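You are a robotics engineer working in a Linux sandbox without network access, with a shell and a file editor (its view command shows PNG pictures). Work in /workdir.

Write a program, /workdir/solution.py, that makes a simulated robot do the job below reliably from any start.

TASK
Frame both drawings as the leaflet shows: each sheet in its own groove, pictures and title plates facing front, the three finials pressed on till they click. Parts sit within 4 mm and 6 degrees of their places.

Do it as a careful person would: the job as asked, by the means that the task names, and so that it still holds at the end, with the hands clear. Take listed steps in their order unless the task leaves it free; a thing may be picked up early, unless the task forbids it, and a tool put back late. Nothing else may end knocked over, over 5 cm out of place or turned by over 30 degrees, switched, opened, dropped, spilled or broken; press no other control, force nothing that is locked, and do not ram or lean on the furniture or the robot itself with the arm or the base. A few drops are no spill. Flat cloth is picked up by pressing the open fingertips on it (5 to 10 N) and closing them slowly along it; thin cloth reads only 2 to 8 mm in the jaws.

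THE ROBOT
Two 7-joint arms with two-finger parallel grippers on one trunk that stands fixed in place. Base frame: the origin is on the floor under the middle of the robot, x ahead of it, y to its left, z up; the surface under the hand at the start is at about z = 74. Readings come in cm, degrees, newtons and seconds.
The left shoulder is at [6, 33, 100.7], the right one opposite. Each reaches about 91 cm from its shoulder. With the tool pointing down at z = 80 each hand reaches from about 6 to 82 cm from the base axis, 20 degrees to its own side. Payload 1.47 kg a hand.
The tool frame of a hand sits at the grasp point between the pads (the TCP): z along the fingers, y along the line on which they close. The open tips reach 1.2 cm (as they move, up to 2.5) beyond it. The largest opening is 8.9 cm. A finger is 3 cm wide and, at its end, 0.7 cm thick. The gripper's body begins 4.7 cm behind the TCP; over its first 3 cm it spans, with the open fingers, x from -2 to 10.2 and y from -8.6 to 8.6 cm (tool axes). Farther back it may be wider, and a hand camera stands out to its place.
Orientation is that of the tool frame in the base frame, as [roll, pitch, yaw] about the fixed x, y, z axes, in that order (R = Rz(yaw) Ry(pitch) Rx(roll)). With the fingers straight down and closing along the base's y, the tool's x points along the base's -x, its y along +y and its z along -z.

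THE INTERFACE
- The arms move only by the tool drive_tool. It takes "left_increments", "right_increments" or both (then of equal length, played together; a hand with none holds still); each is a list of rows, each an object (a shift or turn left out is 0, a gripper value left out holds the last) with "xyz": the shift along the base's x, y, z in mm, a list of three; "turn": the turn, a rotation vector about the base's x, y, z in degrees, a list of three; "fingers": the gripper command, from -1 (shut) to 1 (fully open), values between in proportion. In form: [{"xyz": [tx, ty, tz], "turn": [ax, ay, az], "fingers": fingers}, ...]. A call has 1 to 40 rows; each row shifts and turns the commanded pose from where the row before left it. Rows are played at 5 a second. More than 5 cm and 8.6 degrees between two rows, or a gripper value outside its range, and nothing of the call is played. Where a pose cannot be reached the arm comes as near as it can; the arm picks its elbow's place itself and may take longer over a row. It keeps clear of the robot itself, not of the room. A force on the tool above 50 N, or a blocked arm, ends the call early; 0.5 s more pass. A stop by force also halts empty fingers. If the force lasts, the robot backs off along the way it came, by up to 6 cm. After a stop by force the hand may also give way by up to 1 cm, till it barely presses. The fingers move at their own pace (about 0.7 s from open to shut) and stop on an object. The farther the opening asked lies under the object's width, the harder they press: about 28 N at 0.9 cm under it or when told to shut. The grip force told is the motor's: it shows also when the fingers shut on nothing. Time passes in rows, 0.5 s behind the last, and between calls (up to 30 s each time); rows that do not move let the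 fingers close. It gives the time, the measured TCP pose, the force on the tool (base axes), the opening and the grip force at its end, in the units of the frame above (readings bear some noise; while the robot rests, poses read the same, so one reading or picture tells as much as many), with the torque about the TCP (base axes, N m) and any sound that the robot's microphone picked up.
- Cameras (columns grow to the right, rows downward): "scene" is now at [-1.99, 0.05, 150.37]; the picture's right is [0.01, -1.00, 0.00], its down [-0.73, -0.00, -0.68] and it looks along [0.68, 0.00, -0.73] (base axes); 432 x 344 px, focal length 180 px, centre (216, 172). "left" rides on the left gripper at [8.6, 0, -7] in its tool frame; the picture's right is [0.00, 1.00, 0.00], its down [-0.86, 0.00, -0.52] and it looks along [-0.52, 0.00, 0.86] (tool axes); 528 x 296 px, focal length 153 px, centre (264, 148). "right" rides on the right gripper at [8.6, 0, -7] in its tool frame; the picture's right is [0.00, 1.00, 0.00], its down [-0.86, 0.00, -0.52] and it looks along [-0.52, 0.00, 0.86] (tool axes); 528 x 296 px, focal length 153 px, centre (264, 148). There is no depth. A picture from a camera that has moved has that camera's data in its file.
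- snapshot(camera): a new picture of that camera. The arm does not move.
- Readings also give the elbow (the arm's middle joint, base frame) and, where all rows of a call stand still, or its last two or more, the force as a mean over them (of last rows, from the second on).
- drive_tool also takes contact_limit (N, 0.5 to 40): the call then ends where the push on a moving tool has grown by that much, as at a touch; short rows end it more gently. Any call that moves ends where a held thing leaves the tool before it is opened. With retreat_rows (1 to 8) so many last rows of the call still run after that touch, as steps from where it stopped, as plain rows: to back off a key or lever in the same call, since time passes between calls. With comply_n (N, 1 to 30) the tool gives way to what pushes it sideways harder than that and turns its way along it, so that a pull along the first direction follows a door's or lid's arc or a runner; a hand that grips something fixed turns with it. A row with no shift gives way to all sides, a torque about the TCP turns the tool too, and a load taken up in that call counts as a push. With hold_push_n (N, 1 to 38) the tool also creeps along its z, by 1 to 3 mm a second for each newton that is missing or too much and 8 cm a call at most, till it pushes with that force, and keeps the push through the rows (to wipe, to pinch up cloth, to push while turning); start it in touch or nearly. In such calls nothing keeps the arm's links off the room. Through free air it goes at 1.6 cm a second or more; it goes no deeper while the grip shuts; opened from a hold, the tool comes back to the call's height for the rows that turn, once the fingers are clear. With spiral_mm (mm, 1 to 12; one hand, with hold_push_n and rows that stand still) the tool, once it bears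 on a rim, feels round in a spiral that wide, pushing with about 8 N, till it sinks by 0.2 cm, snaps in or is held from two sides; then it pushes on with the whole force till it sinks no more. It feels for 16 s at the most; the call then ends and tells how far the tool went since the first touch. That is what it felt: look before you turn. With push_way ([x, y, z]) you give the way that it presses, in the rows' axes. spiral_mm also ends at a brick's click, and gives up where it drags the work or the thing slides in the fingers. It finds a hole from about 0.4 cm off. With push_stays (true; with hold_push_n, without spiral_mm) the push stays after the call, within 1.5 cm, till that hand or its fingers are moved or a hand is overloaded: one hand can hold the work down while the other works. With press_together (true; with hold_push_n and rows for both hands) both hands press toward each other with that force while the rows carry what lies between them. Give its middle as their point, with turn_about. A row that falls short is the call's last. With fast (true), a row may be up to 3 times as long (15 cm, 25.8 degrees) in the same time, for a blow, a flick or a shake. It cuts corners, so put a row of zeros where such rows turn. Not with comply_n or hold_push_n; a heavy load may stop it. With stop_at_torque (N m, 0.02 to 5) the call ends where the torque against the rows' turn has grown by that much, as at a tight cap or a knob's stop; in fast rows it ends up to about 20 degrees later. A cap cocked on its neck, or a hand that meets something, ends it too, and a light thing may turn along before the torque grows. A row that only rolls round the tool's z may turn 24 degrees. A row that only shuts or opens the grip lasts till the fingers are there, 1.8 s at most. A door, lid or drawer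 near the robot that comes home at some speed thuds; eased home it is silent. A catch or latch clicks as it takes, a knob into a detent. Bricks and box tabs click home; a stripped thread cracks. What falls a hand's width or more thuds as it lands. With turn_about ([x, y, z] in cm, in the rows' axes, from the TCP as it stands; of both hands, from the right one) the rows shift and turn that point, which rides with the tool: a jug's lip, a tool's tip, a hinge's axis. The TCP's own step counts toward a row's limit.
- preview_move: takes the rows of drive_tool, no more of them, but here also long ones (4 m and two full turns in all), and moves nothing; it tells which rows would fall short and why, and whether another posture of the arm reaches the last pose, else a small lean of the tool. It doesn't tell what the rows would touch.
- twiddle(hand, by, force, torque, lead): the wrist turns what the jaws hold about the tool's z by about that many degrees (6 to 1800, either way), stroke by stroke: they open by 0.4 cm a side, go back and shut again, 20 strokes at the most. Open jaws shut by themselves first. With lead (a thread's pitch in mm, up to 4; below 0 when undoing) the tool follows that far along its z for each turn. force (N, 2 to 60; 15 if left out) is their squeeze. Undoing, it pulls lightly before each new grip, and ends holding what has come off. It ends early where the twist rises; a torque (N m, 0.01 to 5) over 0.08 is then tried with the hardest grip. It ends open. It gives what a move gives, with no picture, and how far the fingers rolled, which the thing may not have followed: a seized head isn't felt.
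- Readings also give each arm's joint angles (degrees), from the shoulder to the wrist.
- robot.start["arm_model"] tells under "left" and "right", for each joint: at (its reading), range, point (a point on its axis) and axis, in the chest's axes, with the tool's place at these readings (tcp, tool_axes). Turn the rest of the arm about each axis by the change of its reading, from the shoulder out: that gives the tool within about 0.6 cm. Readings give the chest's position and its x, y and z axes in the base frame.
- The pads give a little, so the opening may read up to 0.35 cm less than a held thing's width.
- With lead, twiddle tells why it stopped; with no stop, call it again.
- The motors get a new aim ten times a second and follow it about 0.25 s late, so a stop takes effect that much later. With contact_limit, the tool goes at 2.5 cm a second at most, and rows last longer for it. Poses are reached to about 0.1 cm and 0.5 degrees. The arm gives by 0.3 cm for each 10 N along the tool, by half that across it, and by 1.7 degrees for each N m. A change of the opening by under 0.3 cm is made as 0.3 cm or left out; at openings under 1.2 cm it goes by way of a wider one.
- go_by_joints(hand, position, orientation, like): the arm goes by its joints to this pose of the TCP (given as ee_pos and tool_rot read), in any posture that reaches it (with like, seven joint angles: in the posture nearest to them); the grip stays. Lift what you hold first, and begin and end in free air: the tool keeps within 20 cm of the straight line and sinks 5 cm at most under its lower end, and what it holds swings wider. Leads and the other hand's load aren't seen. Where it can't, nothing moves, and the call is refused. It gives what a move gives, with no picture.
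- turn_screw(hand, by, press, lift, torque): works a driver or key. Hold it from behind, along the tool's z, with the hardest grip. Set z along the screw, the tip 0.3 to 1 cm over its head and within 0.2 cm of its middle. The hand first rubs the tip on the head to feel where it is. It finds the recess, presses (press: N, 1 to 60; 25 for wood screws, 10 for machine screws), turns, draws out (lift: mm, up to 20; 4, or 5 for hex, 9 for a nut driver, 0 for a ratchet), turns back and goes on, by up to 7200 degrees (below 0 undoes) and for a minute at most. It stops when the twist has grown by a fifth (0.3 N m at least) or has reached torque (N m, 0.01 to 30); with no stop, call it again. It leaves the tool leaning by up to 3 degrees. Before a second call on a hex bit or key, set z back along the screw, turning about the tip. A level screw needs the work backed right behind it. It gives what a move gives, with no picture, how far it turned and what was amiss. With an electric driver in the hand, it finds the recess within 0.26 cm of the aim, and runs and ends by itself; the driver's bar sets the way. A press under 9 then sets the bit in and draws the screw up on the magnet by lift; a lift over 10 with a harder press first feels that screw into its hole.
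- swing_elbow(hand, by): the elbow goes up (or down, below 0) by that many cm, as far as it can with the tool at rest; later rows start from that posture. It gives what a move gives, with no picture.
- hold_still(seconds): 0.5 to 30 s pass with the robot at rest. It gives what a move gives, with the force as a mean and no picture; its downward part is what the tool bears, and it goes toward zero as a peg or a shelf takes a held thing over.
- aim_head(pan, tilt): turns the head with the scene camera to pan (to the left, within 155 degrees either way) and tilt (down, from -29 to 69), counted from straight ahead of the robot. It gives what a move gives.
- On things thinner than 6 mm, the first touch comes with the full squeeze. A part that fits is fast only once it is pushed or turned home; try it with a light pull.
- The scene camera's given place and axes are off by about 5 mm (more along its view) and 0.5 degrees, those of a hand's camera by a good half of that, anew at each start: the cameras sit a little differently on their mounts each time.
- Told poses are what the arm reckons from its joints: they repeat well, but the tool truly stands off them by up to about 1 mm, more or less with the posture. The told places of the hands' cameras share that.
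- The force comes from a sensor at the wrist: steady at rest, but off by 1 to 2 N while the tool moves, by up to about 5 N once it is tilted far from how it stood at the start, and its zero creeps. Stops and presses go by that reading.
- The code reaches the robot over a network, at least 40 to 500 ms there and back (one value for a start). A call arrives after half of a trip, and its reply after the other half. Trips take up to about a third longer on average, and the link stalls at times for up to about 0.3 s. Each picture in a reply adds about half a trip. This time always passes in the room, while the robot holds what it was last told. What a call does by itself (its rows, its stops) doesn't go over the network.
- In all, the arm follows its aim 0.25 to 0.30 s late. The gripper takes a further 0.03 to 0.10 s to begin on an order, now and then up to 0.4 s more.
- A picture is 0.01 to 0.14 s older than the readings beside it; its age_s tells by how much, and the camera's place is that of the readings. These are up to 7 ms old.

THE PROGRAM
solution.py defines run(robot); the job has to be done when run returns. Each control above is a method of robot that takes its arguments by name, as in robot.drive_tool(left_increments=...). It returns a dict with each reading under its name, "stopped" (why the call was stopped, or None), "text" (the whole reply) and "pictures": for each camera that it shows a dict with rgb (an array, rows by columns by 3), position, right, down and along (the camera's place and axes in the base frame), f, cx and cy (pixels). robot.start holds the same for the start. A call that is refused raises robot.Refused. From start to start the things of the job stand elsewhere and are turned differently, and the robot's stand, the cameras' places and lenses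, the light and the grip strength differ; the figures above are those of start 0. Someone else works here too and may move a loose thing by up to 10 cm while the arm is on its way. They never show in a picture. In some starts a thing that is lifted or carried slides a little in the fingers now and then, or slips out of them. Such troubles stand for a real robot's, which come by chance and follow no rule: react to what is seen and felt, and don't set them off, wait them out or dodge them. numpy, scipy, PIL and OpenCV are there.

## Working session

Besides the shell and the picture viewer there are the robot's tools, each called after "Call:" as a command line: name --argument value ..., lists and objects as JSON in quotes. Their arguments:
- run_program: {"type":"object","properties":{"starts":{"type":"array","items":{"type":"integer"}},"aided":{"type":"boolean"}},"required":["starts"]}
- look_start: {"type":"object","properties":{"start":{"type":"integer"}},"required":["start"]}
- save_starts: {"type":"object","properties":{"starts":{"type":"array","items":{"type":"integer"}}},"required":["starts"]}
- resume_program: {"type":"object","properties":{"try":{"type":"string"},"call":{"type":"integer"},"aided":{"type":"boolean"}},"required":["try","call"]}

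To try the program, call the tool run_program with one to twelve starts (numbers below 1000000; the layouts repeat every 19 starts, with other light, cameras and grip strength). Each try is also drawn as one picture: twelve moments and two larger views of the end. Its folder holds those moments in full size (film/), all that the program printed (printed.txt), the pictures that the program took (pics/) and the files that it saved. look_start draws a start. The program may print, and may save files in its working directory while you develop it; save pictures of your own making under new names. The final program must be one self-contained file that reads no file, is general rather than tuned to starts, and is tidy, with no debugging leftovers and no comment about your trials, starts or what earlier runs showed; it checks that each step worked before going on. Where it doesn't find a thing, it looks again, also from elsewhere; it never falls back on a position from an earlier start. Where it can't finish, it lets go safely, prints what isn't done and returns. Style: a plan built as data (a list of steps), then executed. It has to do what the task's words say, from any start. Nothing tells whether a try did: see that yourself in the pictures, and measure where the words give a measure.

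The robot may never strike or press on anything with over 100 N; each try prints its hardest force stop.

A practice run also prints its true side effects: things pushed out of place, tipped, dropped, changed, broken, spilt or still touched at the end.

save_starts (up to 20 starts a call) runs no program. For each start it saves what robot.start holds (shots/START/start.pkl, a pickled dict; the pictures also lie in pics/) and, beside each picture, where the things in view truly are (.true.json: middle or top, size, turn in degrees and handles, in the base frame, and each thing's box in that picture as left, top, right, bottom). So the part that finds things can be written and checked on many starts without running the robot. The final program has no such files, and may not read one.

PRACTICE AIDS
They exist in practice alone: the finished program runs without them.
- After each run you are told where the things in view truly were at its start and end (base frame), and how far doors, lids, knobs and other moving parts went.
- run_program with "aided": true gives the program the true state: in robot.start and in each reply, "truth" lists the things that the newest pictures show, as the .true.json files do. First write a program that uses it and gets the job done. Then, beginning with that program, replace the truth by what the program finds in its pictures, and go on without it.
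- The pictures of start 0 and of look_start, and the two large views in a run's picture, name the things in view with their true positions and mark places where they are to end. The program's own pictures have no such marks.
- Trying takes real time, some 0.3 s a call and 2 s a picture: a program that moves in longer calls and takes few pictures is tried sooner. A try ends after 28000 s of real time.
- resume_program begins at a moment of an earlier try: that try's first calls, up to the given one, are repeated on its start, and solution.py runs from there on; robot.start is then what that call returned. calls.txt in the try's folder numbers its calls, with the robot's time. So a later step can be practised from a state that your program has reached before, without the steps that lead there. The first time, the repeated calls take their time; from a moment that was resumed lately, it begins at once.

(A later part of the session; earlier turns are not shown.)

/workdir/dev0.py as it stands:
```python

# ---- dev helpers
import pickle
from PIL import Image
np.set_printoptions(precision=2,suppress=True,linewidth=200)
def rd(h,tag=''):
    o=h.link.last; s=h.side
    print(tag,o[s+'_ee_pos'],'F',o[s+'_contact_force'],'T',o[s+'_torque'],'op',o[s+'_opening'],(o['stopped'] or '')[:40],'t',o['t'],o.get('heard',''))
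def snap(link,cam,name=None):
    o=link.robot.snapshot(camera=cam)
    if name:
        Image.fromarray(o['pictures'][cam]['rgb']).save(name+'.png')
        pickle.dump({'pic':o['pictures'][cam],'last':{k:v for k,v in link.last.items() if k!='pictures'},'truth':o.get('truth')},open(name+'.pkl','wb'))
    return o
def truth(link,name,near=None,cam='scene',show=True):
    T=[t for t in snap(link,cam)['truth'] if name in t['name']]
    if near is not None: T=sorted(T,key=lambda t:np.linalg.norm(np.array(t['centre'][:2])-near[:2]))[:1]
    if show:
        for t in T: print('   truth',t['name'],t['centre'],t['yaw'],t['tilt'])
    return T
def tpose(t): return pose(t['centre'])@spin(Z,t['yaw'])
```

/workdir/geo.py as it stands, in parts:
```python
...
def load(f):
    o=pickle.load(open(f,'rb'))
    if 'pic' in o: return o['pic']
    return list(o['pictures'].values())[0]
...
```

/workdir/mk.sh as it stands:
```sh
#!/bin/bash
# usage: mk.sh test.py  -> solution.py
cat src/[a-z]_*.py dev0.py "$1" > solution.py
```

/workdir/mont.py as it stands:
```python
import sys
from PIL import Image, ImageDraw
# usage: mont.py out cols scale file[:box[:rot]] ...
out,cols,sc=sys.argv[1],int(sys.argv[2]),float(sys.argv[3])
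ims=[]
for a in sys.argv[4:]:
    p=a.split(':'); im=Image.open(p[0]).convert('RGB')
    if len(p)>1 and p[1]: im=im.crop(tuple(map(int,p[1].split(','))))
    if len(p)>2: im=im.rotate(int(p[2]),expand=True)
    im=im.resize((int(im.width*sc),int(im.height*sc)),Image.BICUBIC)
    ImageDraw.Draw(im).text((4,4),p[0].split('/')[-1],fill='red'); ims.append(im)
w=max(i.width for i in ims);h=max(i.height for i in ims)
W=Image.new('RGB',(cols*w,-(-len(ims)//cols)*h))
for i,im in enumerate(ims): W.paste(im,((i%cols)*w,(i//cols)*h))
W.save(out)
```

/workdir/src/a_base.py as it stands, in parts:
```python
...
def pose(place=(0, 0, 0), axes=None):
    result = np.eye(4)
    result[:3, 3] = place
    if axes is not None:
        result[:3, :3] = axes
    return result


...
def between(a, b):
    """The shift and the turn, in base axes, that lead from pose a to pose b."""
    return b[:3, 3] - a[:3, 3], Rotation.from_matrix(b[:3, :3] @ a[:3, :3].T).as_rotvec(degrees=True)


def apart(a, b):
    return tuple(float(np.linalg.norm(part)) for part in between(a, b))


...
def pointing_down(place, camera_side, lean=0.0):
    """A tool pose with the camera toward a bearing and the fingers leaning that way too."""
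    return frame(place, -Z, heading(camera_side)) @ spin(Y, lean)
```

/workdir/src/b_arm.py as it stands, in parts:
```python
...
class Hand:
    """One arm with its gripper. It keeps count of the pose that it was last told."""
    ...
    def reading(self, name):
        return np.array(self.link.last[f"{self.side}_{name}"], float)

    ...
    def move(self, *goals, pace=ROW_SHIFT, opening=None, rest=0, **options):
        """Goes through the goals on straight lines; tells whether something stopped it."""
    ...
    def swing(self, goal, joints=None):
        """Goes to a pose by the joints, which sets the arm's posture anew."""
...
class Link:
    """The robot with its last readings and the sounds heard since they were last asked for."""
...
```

```bash
cd /workdir; head -64 runs/012_start2/printed.txt | cut -c1-140
```

```text
rail [61.99, -17.15, 78.66] F [0.2, -0.1, 0.1] T [0.02, -0.03, -0.01] op 3.19  t 137.6 
   rel top rail [ 0.02  1.39 16.8 ] 0.29999999999999716 0 [45.1, -2.4, 93.2] [92.6, 93.9]
seat [45.09, -2.39, 92.07] F [-0.1, -0.8, 4.2] T [-0.01, -0.09, -0.01] op 3.19  t 148.0 
   rel top rail [ 0.02  1.39 14.2 ] 0.29999999999999716 0 [45.1, -2.4, 90.6] [90.0, 91.2]
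finial [57.12, -22.97, 78.75] F [-0.2, -0.1, 0.4] T [0.03, -0.03, 0.0] op 1.92  t 163.1 
seat [40.99, -13.67, 94.29] F [-0.5, -0.2, 0.4] T [0.0, -0.06, 0.0] op 1.92 stopped in row 8 (right hand): the force t 171.2 
   rel finial [-33.56   1.66   0.9 ] 20.299999999999997 0 [57.0, 29.0, 77.3] [75.8, 78.8]
   rel finial [-33.56   1.66   0.9 ] 20.299999999999997 0 [57.0, 29.0, 77.3] [75.8, 78.8]
touch [40.96, -13.67, 96.79] F [0.0, -0.1, 0.6] T [0.01, 0.01, -0.01] op 0.0 stopped in row 8 (right hand): the force t 177.9 
press [40.93, -13.64, 96.78] F [0.1, -0.5, 3.4] T [0.04, -0.01, -0.01] op 0.0  t 179.2 
press [40.98, -13.62, 96.78] F [-0.5, -0.2, 5.1] T [-0.01, 0.01, -0.01] op 0.0  t 180.5 
press [40.96, -13.66, 96.77] F [-0.5, -0.3, 6.6] T [0.01, 0.02, -0.01] op 0.0  t 181.8 
press [41.07, -13.57, 96.78] F [-0.9, -0.2, 10.0] T [-0.05, 0.07, -0.01] op 0.0  t 183.0 
press [41.04, -13.55, 96.77] F [-1.2, -0.6, 12.7] T [-0.01, 0.05, -0.01] op 0.0  t 184.3 
press [41.09, -13.56, 96.77] F [-1.6, -0.6, 14.4] T [0.0, 0.06, -0.01] op 0.0  t 185.6 
press [41.1, -13.51, 96.77] F [-1.5, -0.4, 15.8] T [-0.04, 0.07, -0.01] op 0.0  t 186.9 
press [41.15, -13.52, 96.77] F [-1.8, -0.6, 19.0] T [-0.02, 0.09, 0.0] op 0.0  t 188.1 
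press [41.22, -13.47, 96.79] F [-2.0, -0.7, 22.0] T [-0.03, 0.12, 0.0] op 0.0  t 189.4 
press [41.26, -13.4, 96.79] F [-2.1, -0.7, 23.7] T [-0.03, 0.11, 0.0] op 0.0  t 190.7 
press [41.26, -13.48, 96.69] F [-2.5, -1.3, 24.1] T [-0.09, 0.15, 0.0] op 0.0  t 191.9 snap
press [41.24, -13.44, 96.68] F [-3.4, -1.9, 26.9] T [-0.1, 0.1, -0.02] op 0.0  t 193.2 
   rel finial [-33.56   1.66   0.9 ] 20.299999999999997 0 [57.0, 29.0, 77.3] [75.8, 78.8]
finial [56.99, 29.02, 78.72] F [0.2, 0.2, 0.3] T [-0.02, 0.06, 0.0] op 1.92  t 206.0 
seat [49.3, 9.0, 94.23] F [0.4, 0.0, 0.6] T [-0.01, 0.08, -0.01] op 1.92 stopped in row 8 (left hand): the force  t 214.2 
   rel finial [-12.13   1.38  16.5 ] 0.29999999999999716 1 [49.3, 9.0, 92.9] [91.3, 94.4]
   rel finial [-12.13   1.38  16.4 ] 0.29999999999999716 0 [49.3, 9.0, 92.8] [91.3, 94.3]
touch [49.25, 8.97, 96.86] F [0.5, 0.2, 0.4] T [-0.02, 0.06, 0.0] op 0.0 stopped in row 7 (left hand): the force  t 221.3 
press [49.29, 8.96, 96.85] F [0.3, 0.3, 3.3] T [-0.01, 0.06, -0.01] op 0.0  t 222.6 
press [49.26, 8.95, 96.85] F [0.5, 0.4, 4.8] T [-0.01, 0.04, 0.0] op 0.0  t 223.9 
press [49.31, 8.92, 96.85] F [0.1, 0.9, 7.8] T [0.0, 0.09, -0.01] op 0.0  t 225.2 
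press [49.34, 8.92, 96.84] F [0.1, 1.0, 9.1] T [0.0, 0.12, 0.0] op 0.0  t 226.4 
press [49.37, 8.93, 96.85] F [-0.1, 1.0, 10.5] T [-0.02, 0.12, -0.01] op 0.0  t 227.7 
press [49.38, 8.85, 96.85] F [-0.2, 1.4, 13.2] T [-0.01, 0.12, 0.0] op 0.0  t 229.0 
press [49.43, 8.84, 96.85] F [-0.5, 1.5, 16.0] T [0.0, 0.11, 0.01] op 0.0  t 230.4 
press [49.48, 8.84, 96.84] F [-0.7, 1.7, 17.6] T [0.0, 0.1, 0.0] op 0.0  t 231.7 
press [49.5, 8.85, 96.83] F [-0.9, 1.5, 20.2] T [0.01, 0.11, 0.0] op 0.0  t 232.9 
press [49.52, 8.8, 96.76] F [-1.2, 1.9, 20.7] T [0.03, 0.11, 0.0] op 0.0  t 234.2 snap
press [49.57, 8.78, 96.75] F [-0.9, 2.3, 22.9] T [0.0, 0.11, 0.0] op 0.0  t 235.5 
press [49.59, 8.81, 96.74] F [-1.0, 2.2, 24.1] T [-0.01, 0.12, -0.01] op 0.0  t 236.8 
   rel finial [-12.13   1.38  16.3 ] 0.29999999999999716 0 [49.3, 9.0, 92.7] [91.2, 94.2]
finial [57.0, 23.21, 78.83] F [0.2, 0.4, 0.2] T [-0.07, 0.04, -0.01] op 1.92  t 249.3 
seat [45.09, -2.39, 94.31] F [0.2, 0.4, 0.6] T [-0.04, 0.05, -0.01] op 1.92 stopped in row 8 (left hand): the force  t 258.0 
   rel finial [ 0.02  1.39 16.4 ] 0.29999999999999716 0 [45.1, -2.4, 92.8] [91.3, 94.3]
   rel finial [-12.13   1.38  16.3 ] 0.29999999999999716 0 [49.3, 9.0, 92.7] [91.2, 94.2]
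touch [45.09, -2.44, 96.89] F [0.0, 0.5, 0.9] T [-0.07, 0.02, -0.01] op 0.0 stopped in row 8 (left hand): the force  t 264.4 
press [45.1, -2.41, 96.88] F [0.0, 0.5, 3.5] T [-0.1, 0.04, -0.01] op 0.0  t 265.7 
press [45.14, -2.44, 96.88] F [-0.2, 0.7, 5.2] T [-0.06, 0.06, 0.0] op 0.0  t 267.0 
press [45.17, -2.5, 96.88] F [-0.3, 1.0, 7.7] T [-0.08, 0.08, -0.01] op 0.0  t 268.3 
press [45.15, -2.48, 96.88] F [-0.3, 0.8, 8.9] T [-0.06, 0.07, -0.02] op 0.0  t 269.6 
press [45.15, -2.48, 96.87] F [-0.5, 0.8, 10.2] T [-0.05, 0.06, -0.01] op 0.0  t 270.9 
press [45.2, -2.53, 96.87] F [-0.8, 1.3, 13.0] T [-0.04, 0.09, -0.01] op 0.0  t 272.1 
press [45.24, -2.52, 96.86] F [-0.9, 1.4, 14.5] T [-0.02, 0.1, -0.01] op 0.0  t 273.4 
press [45.22, -2.51, 96.86] F [-1.0, 1.2, 17.0] T [0.0, 0.11, 0.0] op 0.0  t 274.8 
press [45.25, -2.55, 96.86] F [-1.0, 1.5, 18.4] T [0.01, 0.13, 0.0] op 0.0  t 276.0 
press [45.3, -2.6, 96.87] F [-1.3, 1.8, 21.1] T [0.0, 0.12, -0.01] op 0.0  t 277.3 
press [45.36, -2.66, 96.88] F [-1.5, 1.7, 22.4] T [0.03, 0.11, -0.01] op 0.0  t 278.6 
press [45.34, -2.63, 96.79] F [-1.6, 1.7, 24.0] T [0.05, 0.12, -0.01] op 0.0  t 279.8 snap
   rel finial [-12.13   1.38  16.3 ] 0.29999999999999716 0 [49.3, 9.0, 92.7] [91.2, 94.2]
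[ -7.  -26.6  10.2 161.6 -14.   -5.5  18.7]
plate [50.77, 29.04, 78.64] F [0.4, 0.2, -0.1] T [-0.03, 0.04, -0.02] op 5.6  t 294.5 
[-31.1  40.3  43.8 157.5  22.6 -65.4 -28.1]
hover [42.41, 5.0, 80.52] F [0.0, 0.1, 0.0] T [-0.02, 0.03, -0.02] op 5.6  t 302.1 
[117.2  65.3 -77.5 157.  -29.2 -48.6  86.5]
enter 0 [42.48, 5.08, 79.68] F [-0.1, 0.2, 1.2] T [0.0, 0.07, 0.02] op 5.6 stopped in row 7 (left hand): the force  t 305.2 
```

View /workdir/runs/012_start2/film.png

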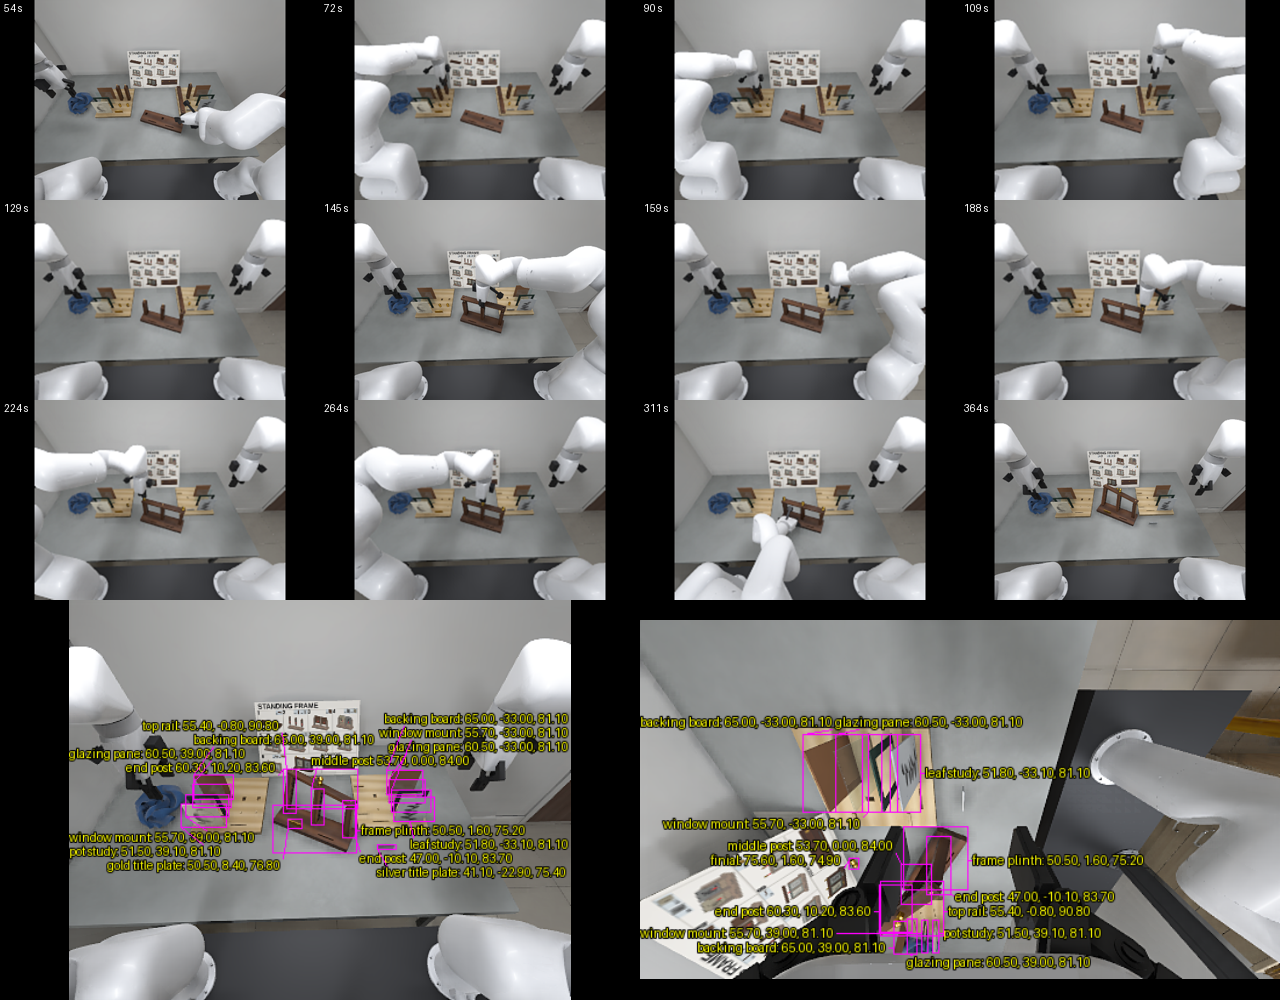

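```bash
cd /workdir; sed -n '/^def run/,$p' runs/009_start5/solution.py | head -50; cat runs/009_start5/printed.txt | cut -c1-150 | head -40; python -c "
import pickle;s=pickle.load(open('shots/0/start.pkl','rb'));print(s['arm_model']['left']['range'])"
```

```text
def run(robot):
    import io,contextlib
    b=B(robot); out=[]
    with contextlib.redirect_stdout(io.StringIO()):
        joints(b,'right',[42,-38,108],-90)
        joints(b,'left',[42,38,108],90)
        T=robot.snapshot(camera='scene')['truth']
        n=0
        for t in sorted(T,key=lambda t:('post' not in t['name'],t['centre'][0])):
            if t['tilt']>2 or not any(k in t['name'] for k in('post','study','mount','pane','backing')): continue
            c=np.array(t['centre']); h='left' if c[1]>3 else 'right'; sg=1 if h=='left' else -1
            psi=(t['yaw']+180)%180*1.0; psi=psi if sg>0 else psi-180
            if abs(abs(psi)-90)>10: continue
            R=down(psi); post='post' in t['name']
            z=87.5 if post else 87.4
            b.go(h,[c[0],c[1],97],R,fingers=0.1 if post else -0.5)
            b.go(h,[c[0],c[1],z],R,step=2.5); grip(b,h,0)
            p0,R0=b.pose(h); rel=R0.T@(c-p0); t0=b.last['t']
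            msg=f"{t['name'][:8]:8s} {h[0]} t{t0:5.0f} g{b.last[h+'_gripper_force']:.0f} op{b.last[h+'_opening']}"
            for tag,p in(('lift',[c[0],c[1],103]),('carry',[40,sg*8,105])):
                o=b.go(h,p,R)
                if o['stopped']: msg+=f" | {tag} STOP {o['stopped'][:45]} t{o['t']}"; break
                s=b.snap(h,f'C{n}{tag}'); p1,R1=b.pose(h)
                c1=min([u for u in s['truth'] if u['name']==t['name']],key=lambda u:np.linalg.norm(u['centre']-p1-R1@rel),default=None)
                if c1: msg+=f" | {tag} {np.round(R1.T@(c1['centre']-p1)-rel,1)+0} tilt {c1['tilt']} Fz {o[h+'_contact_force'][2]}"
            out.append(msg); n+=1
            b.go(h,[22,sg*15,100],R); grip(b,h,5); b.go(h,[40,sg*35,105],R)
    print('\n'.join(out))
end post r t   14 g28 op3.0 | lift [ 0.   0.  -0.1] tilt 1 Fz -1.0 | carry [ 0.   0.  -0.1] tilt 1 Fz -0.4
end post l t   30 g28 op3.0 | lift [ 0.   0.  -0.1] tilt 1 Fz -1.5 | carry [0. 0. 0.] tilt 1 Fz -0.4
middle p l t   49 g28 op3.0 | lift [0.  0.1 0. ] tilt 0 Fz -0.1 | carry [ 0.   0.2 -0.1] tilt 1 Fz -1.0
leaf stu r t   65 g25 op0.33 | lift [ 0.   0.  -0.1] tilt 0 Fz -0.3 | carry [0. 0. 0.] tilt 0 Fz -0.3
pot stud l t   82 g25 op0.3 | lift [0.  0.1 0. ] tilt 1 Fz -0.6 | carry [ 0.   0.  -0.1] tilt 0 Fz 0.0
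window m r t   99 g25 op0.3 | lift [ 0.  -0.1  0. ] tilt 0 Fz -0.4 | carry [ 0.  -0.1  0. ] tilt 0 Fz -0.1
window m l t  118 g25 op0.3 | lift STOP stopped in row 4 (left hand): the held thing  t119.8
glazing  r t  132 g25 op0.3 | lift [ 0.   0.  -0.2] tilt 0 Fz -0.8 | carry [0. 0. 0.] tilt 0 Fz -0.2
glazing  l t  155 g28 op0.93 | lift [ 0.   0.  -0.1] tilt 1 Fz -0.9 | carry [ 0.1 -0.1 -0.1] tilt 1 Fz -0.8
backing  r t  174 g25 op0.3 | lift [0. 0. 0.] tilt 0 Fz -0.6 | carry [ 0.   0.1 -0.1] tilt 0 Fz -0.2
backing  l t  192 g25 op0.3 | lift [ 0.   0.  -0.1] tilt 0 Fz -1.3 | carry [-0.1  0.   0. ] tilt 0 Fz -0.5
[[-175.0, 175.0], [-116.0, 118.0], [-175.0, 175.0], [-3.0, 181.0], [-175.0, 175.0], [-95.0, 178.0], [-175.0, 175.0]]
```

```bash
cd /workdir; grep -h STOP runs/009_start*/printed.txt | cut -c1-170; python mont.py tmp/m.png 3 1.25 runs/009_start5/C7lift.png runs/009_start5/C7carry.png runs/009_start13/C7carry.png runs/009_start13/C8carry.png runs/009_start14/C7carry.png runs/009_start14/C9carry.png runs/009_start1/C8lift.png runs/009_start1/C8carry.png runs/009_start1/C10carry.png
```

```text
pot stud l t   67 g25 op0.26 | lift STOP stopped in row 4 (left hand): the held thing  t68.1
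window m l t  118 g25 op0.3 | lift STOP stopped in row 4 (left hand): the held thing  t119.8
leaf stu r t   73 g24 op0.28 | lift STOP stopped in row 4 (right hand): the held thing t74.3
```

View /workdir/tmp/m.png

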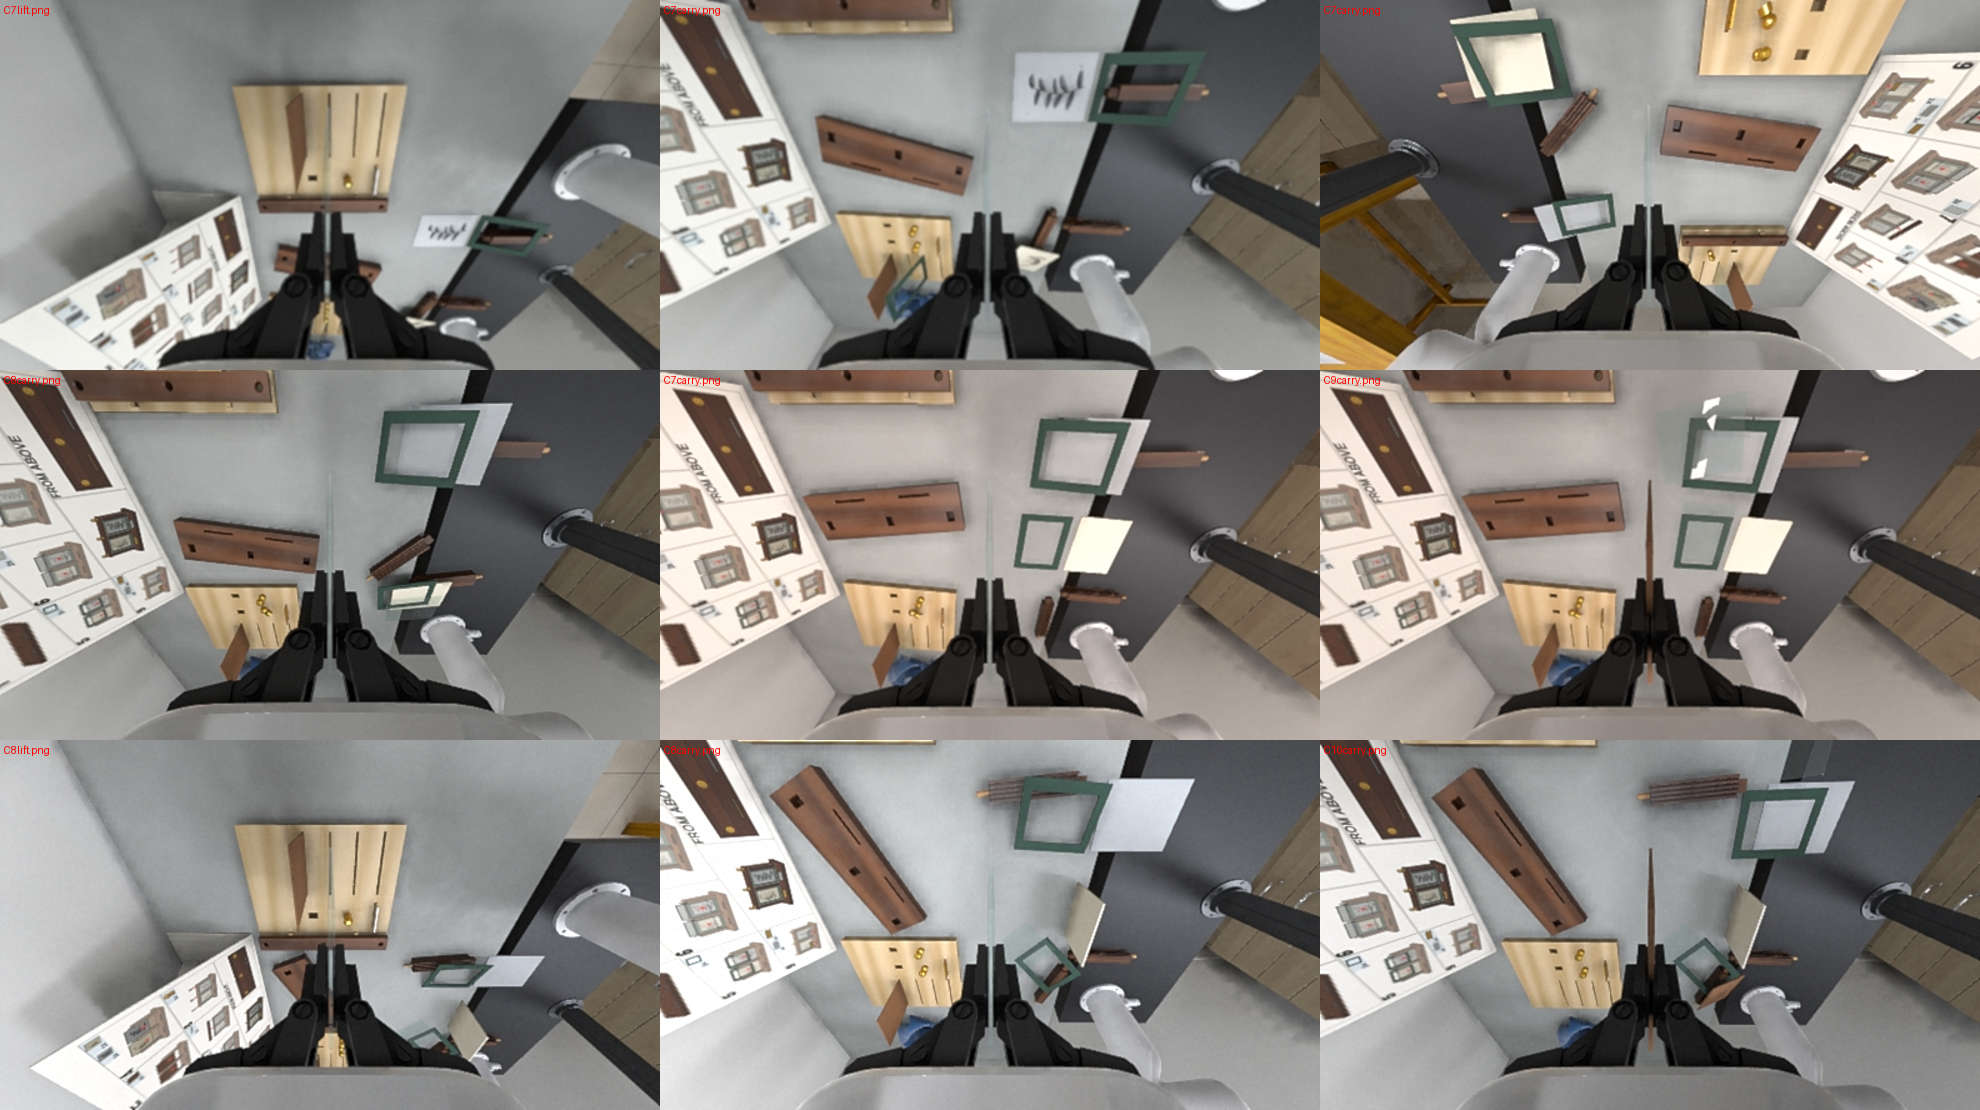

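```bash
cd /workdir; cat > t/d1.py <<'E'
def run(robot):
    k=Link(robot); L=Hand(k,'left'); R=Hand(k,'right')
    print('start',L.pose[:3,3],R.pose[:3,3],L.reading('joint angles'),R.reading('joint angles'))
    for h in(R,L): h.swing(pointing_down([34,42*h.sign,110],90*h.sign))
    T=snap(k,'scene','scene')['truth']
    def get(name,sign=0): return [t for t in T if name in t['name'] and t['centre'][1]*sign>=0][0]
    for h in(L,R):
        s=h.sign; t=get('pot s' if s>0 else 'leaf s')
        c=np.array(t['centre'])+[10.5,-6*s,0]
        snap(k,h.side,f'{h.side}P')
        for i,(dx,dy,z,cam,lean,op) in enumerate([(-10,4,100,90,0,8.9),(-10,-10,100,45,10,5),(-12,0,100,0,25,0),(-10,-2,100,-60,0,8.9)]):
            g=pointing_down([c[0]+dx,c[1]+dy*s,z],cam*s,lean)
            h.move(g,opening=op,rest=3); snap(k,h.side,f'{h.side}{i}')
            if apart(g,h.pose)[0]>.2: print('short',h.side,i,between(g,h.pose))
        h.move(pointing_down([34,42*s,110],0),pointing_down([34,42*s,110],90*s))
E
./mk.sh t/d1.py
```

```text
(no output)
```

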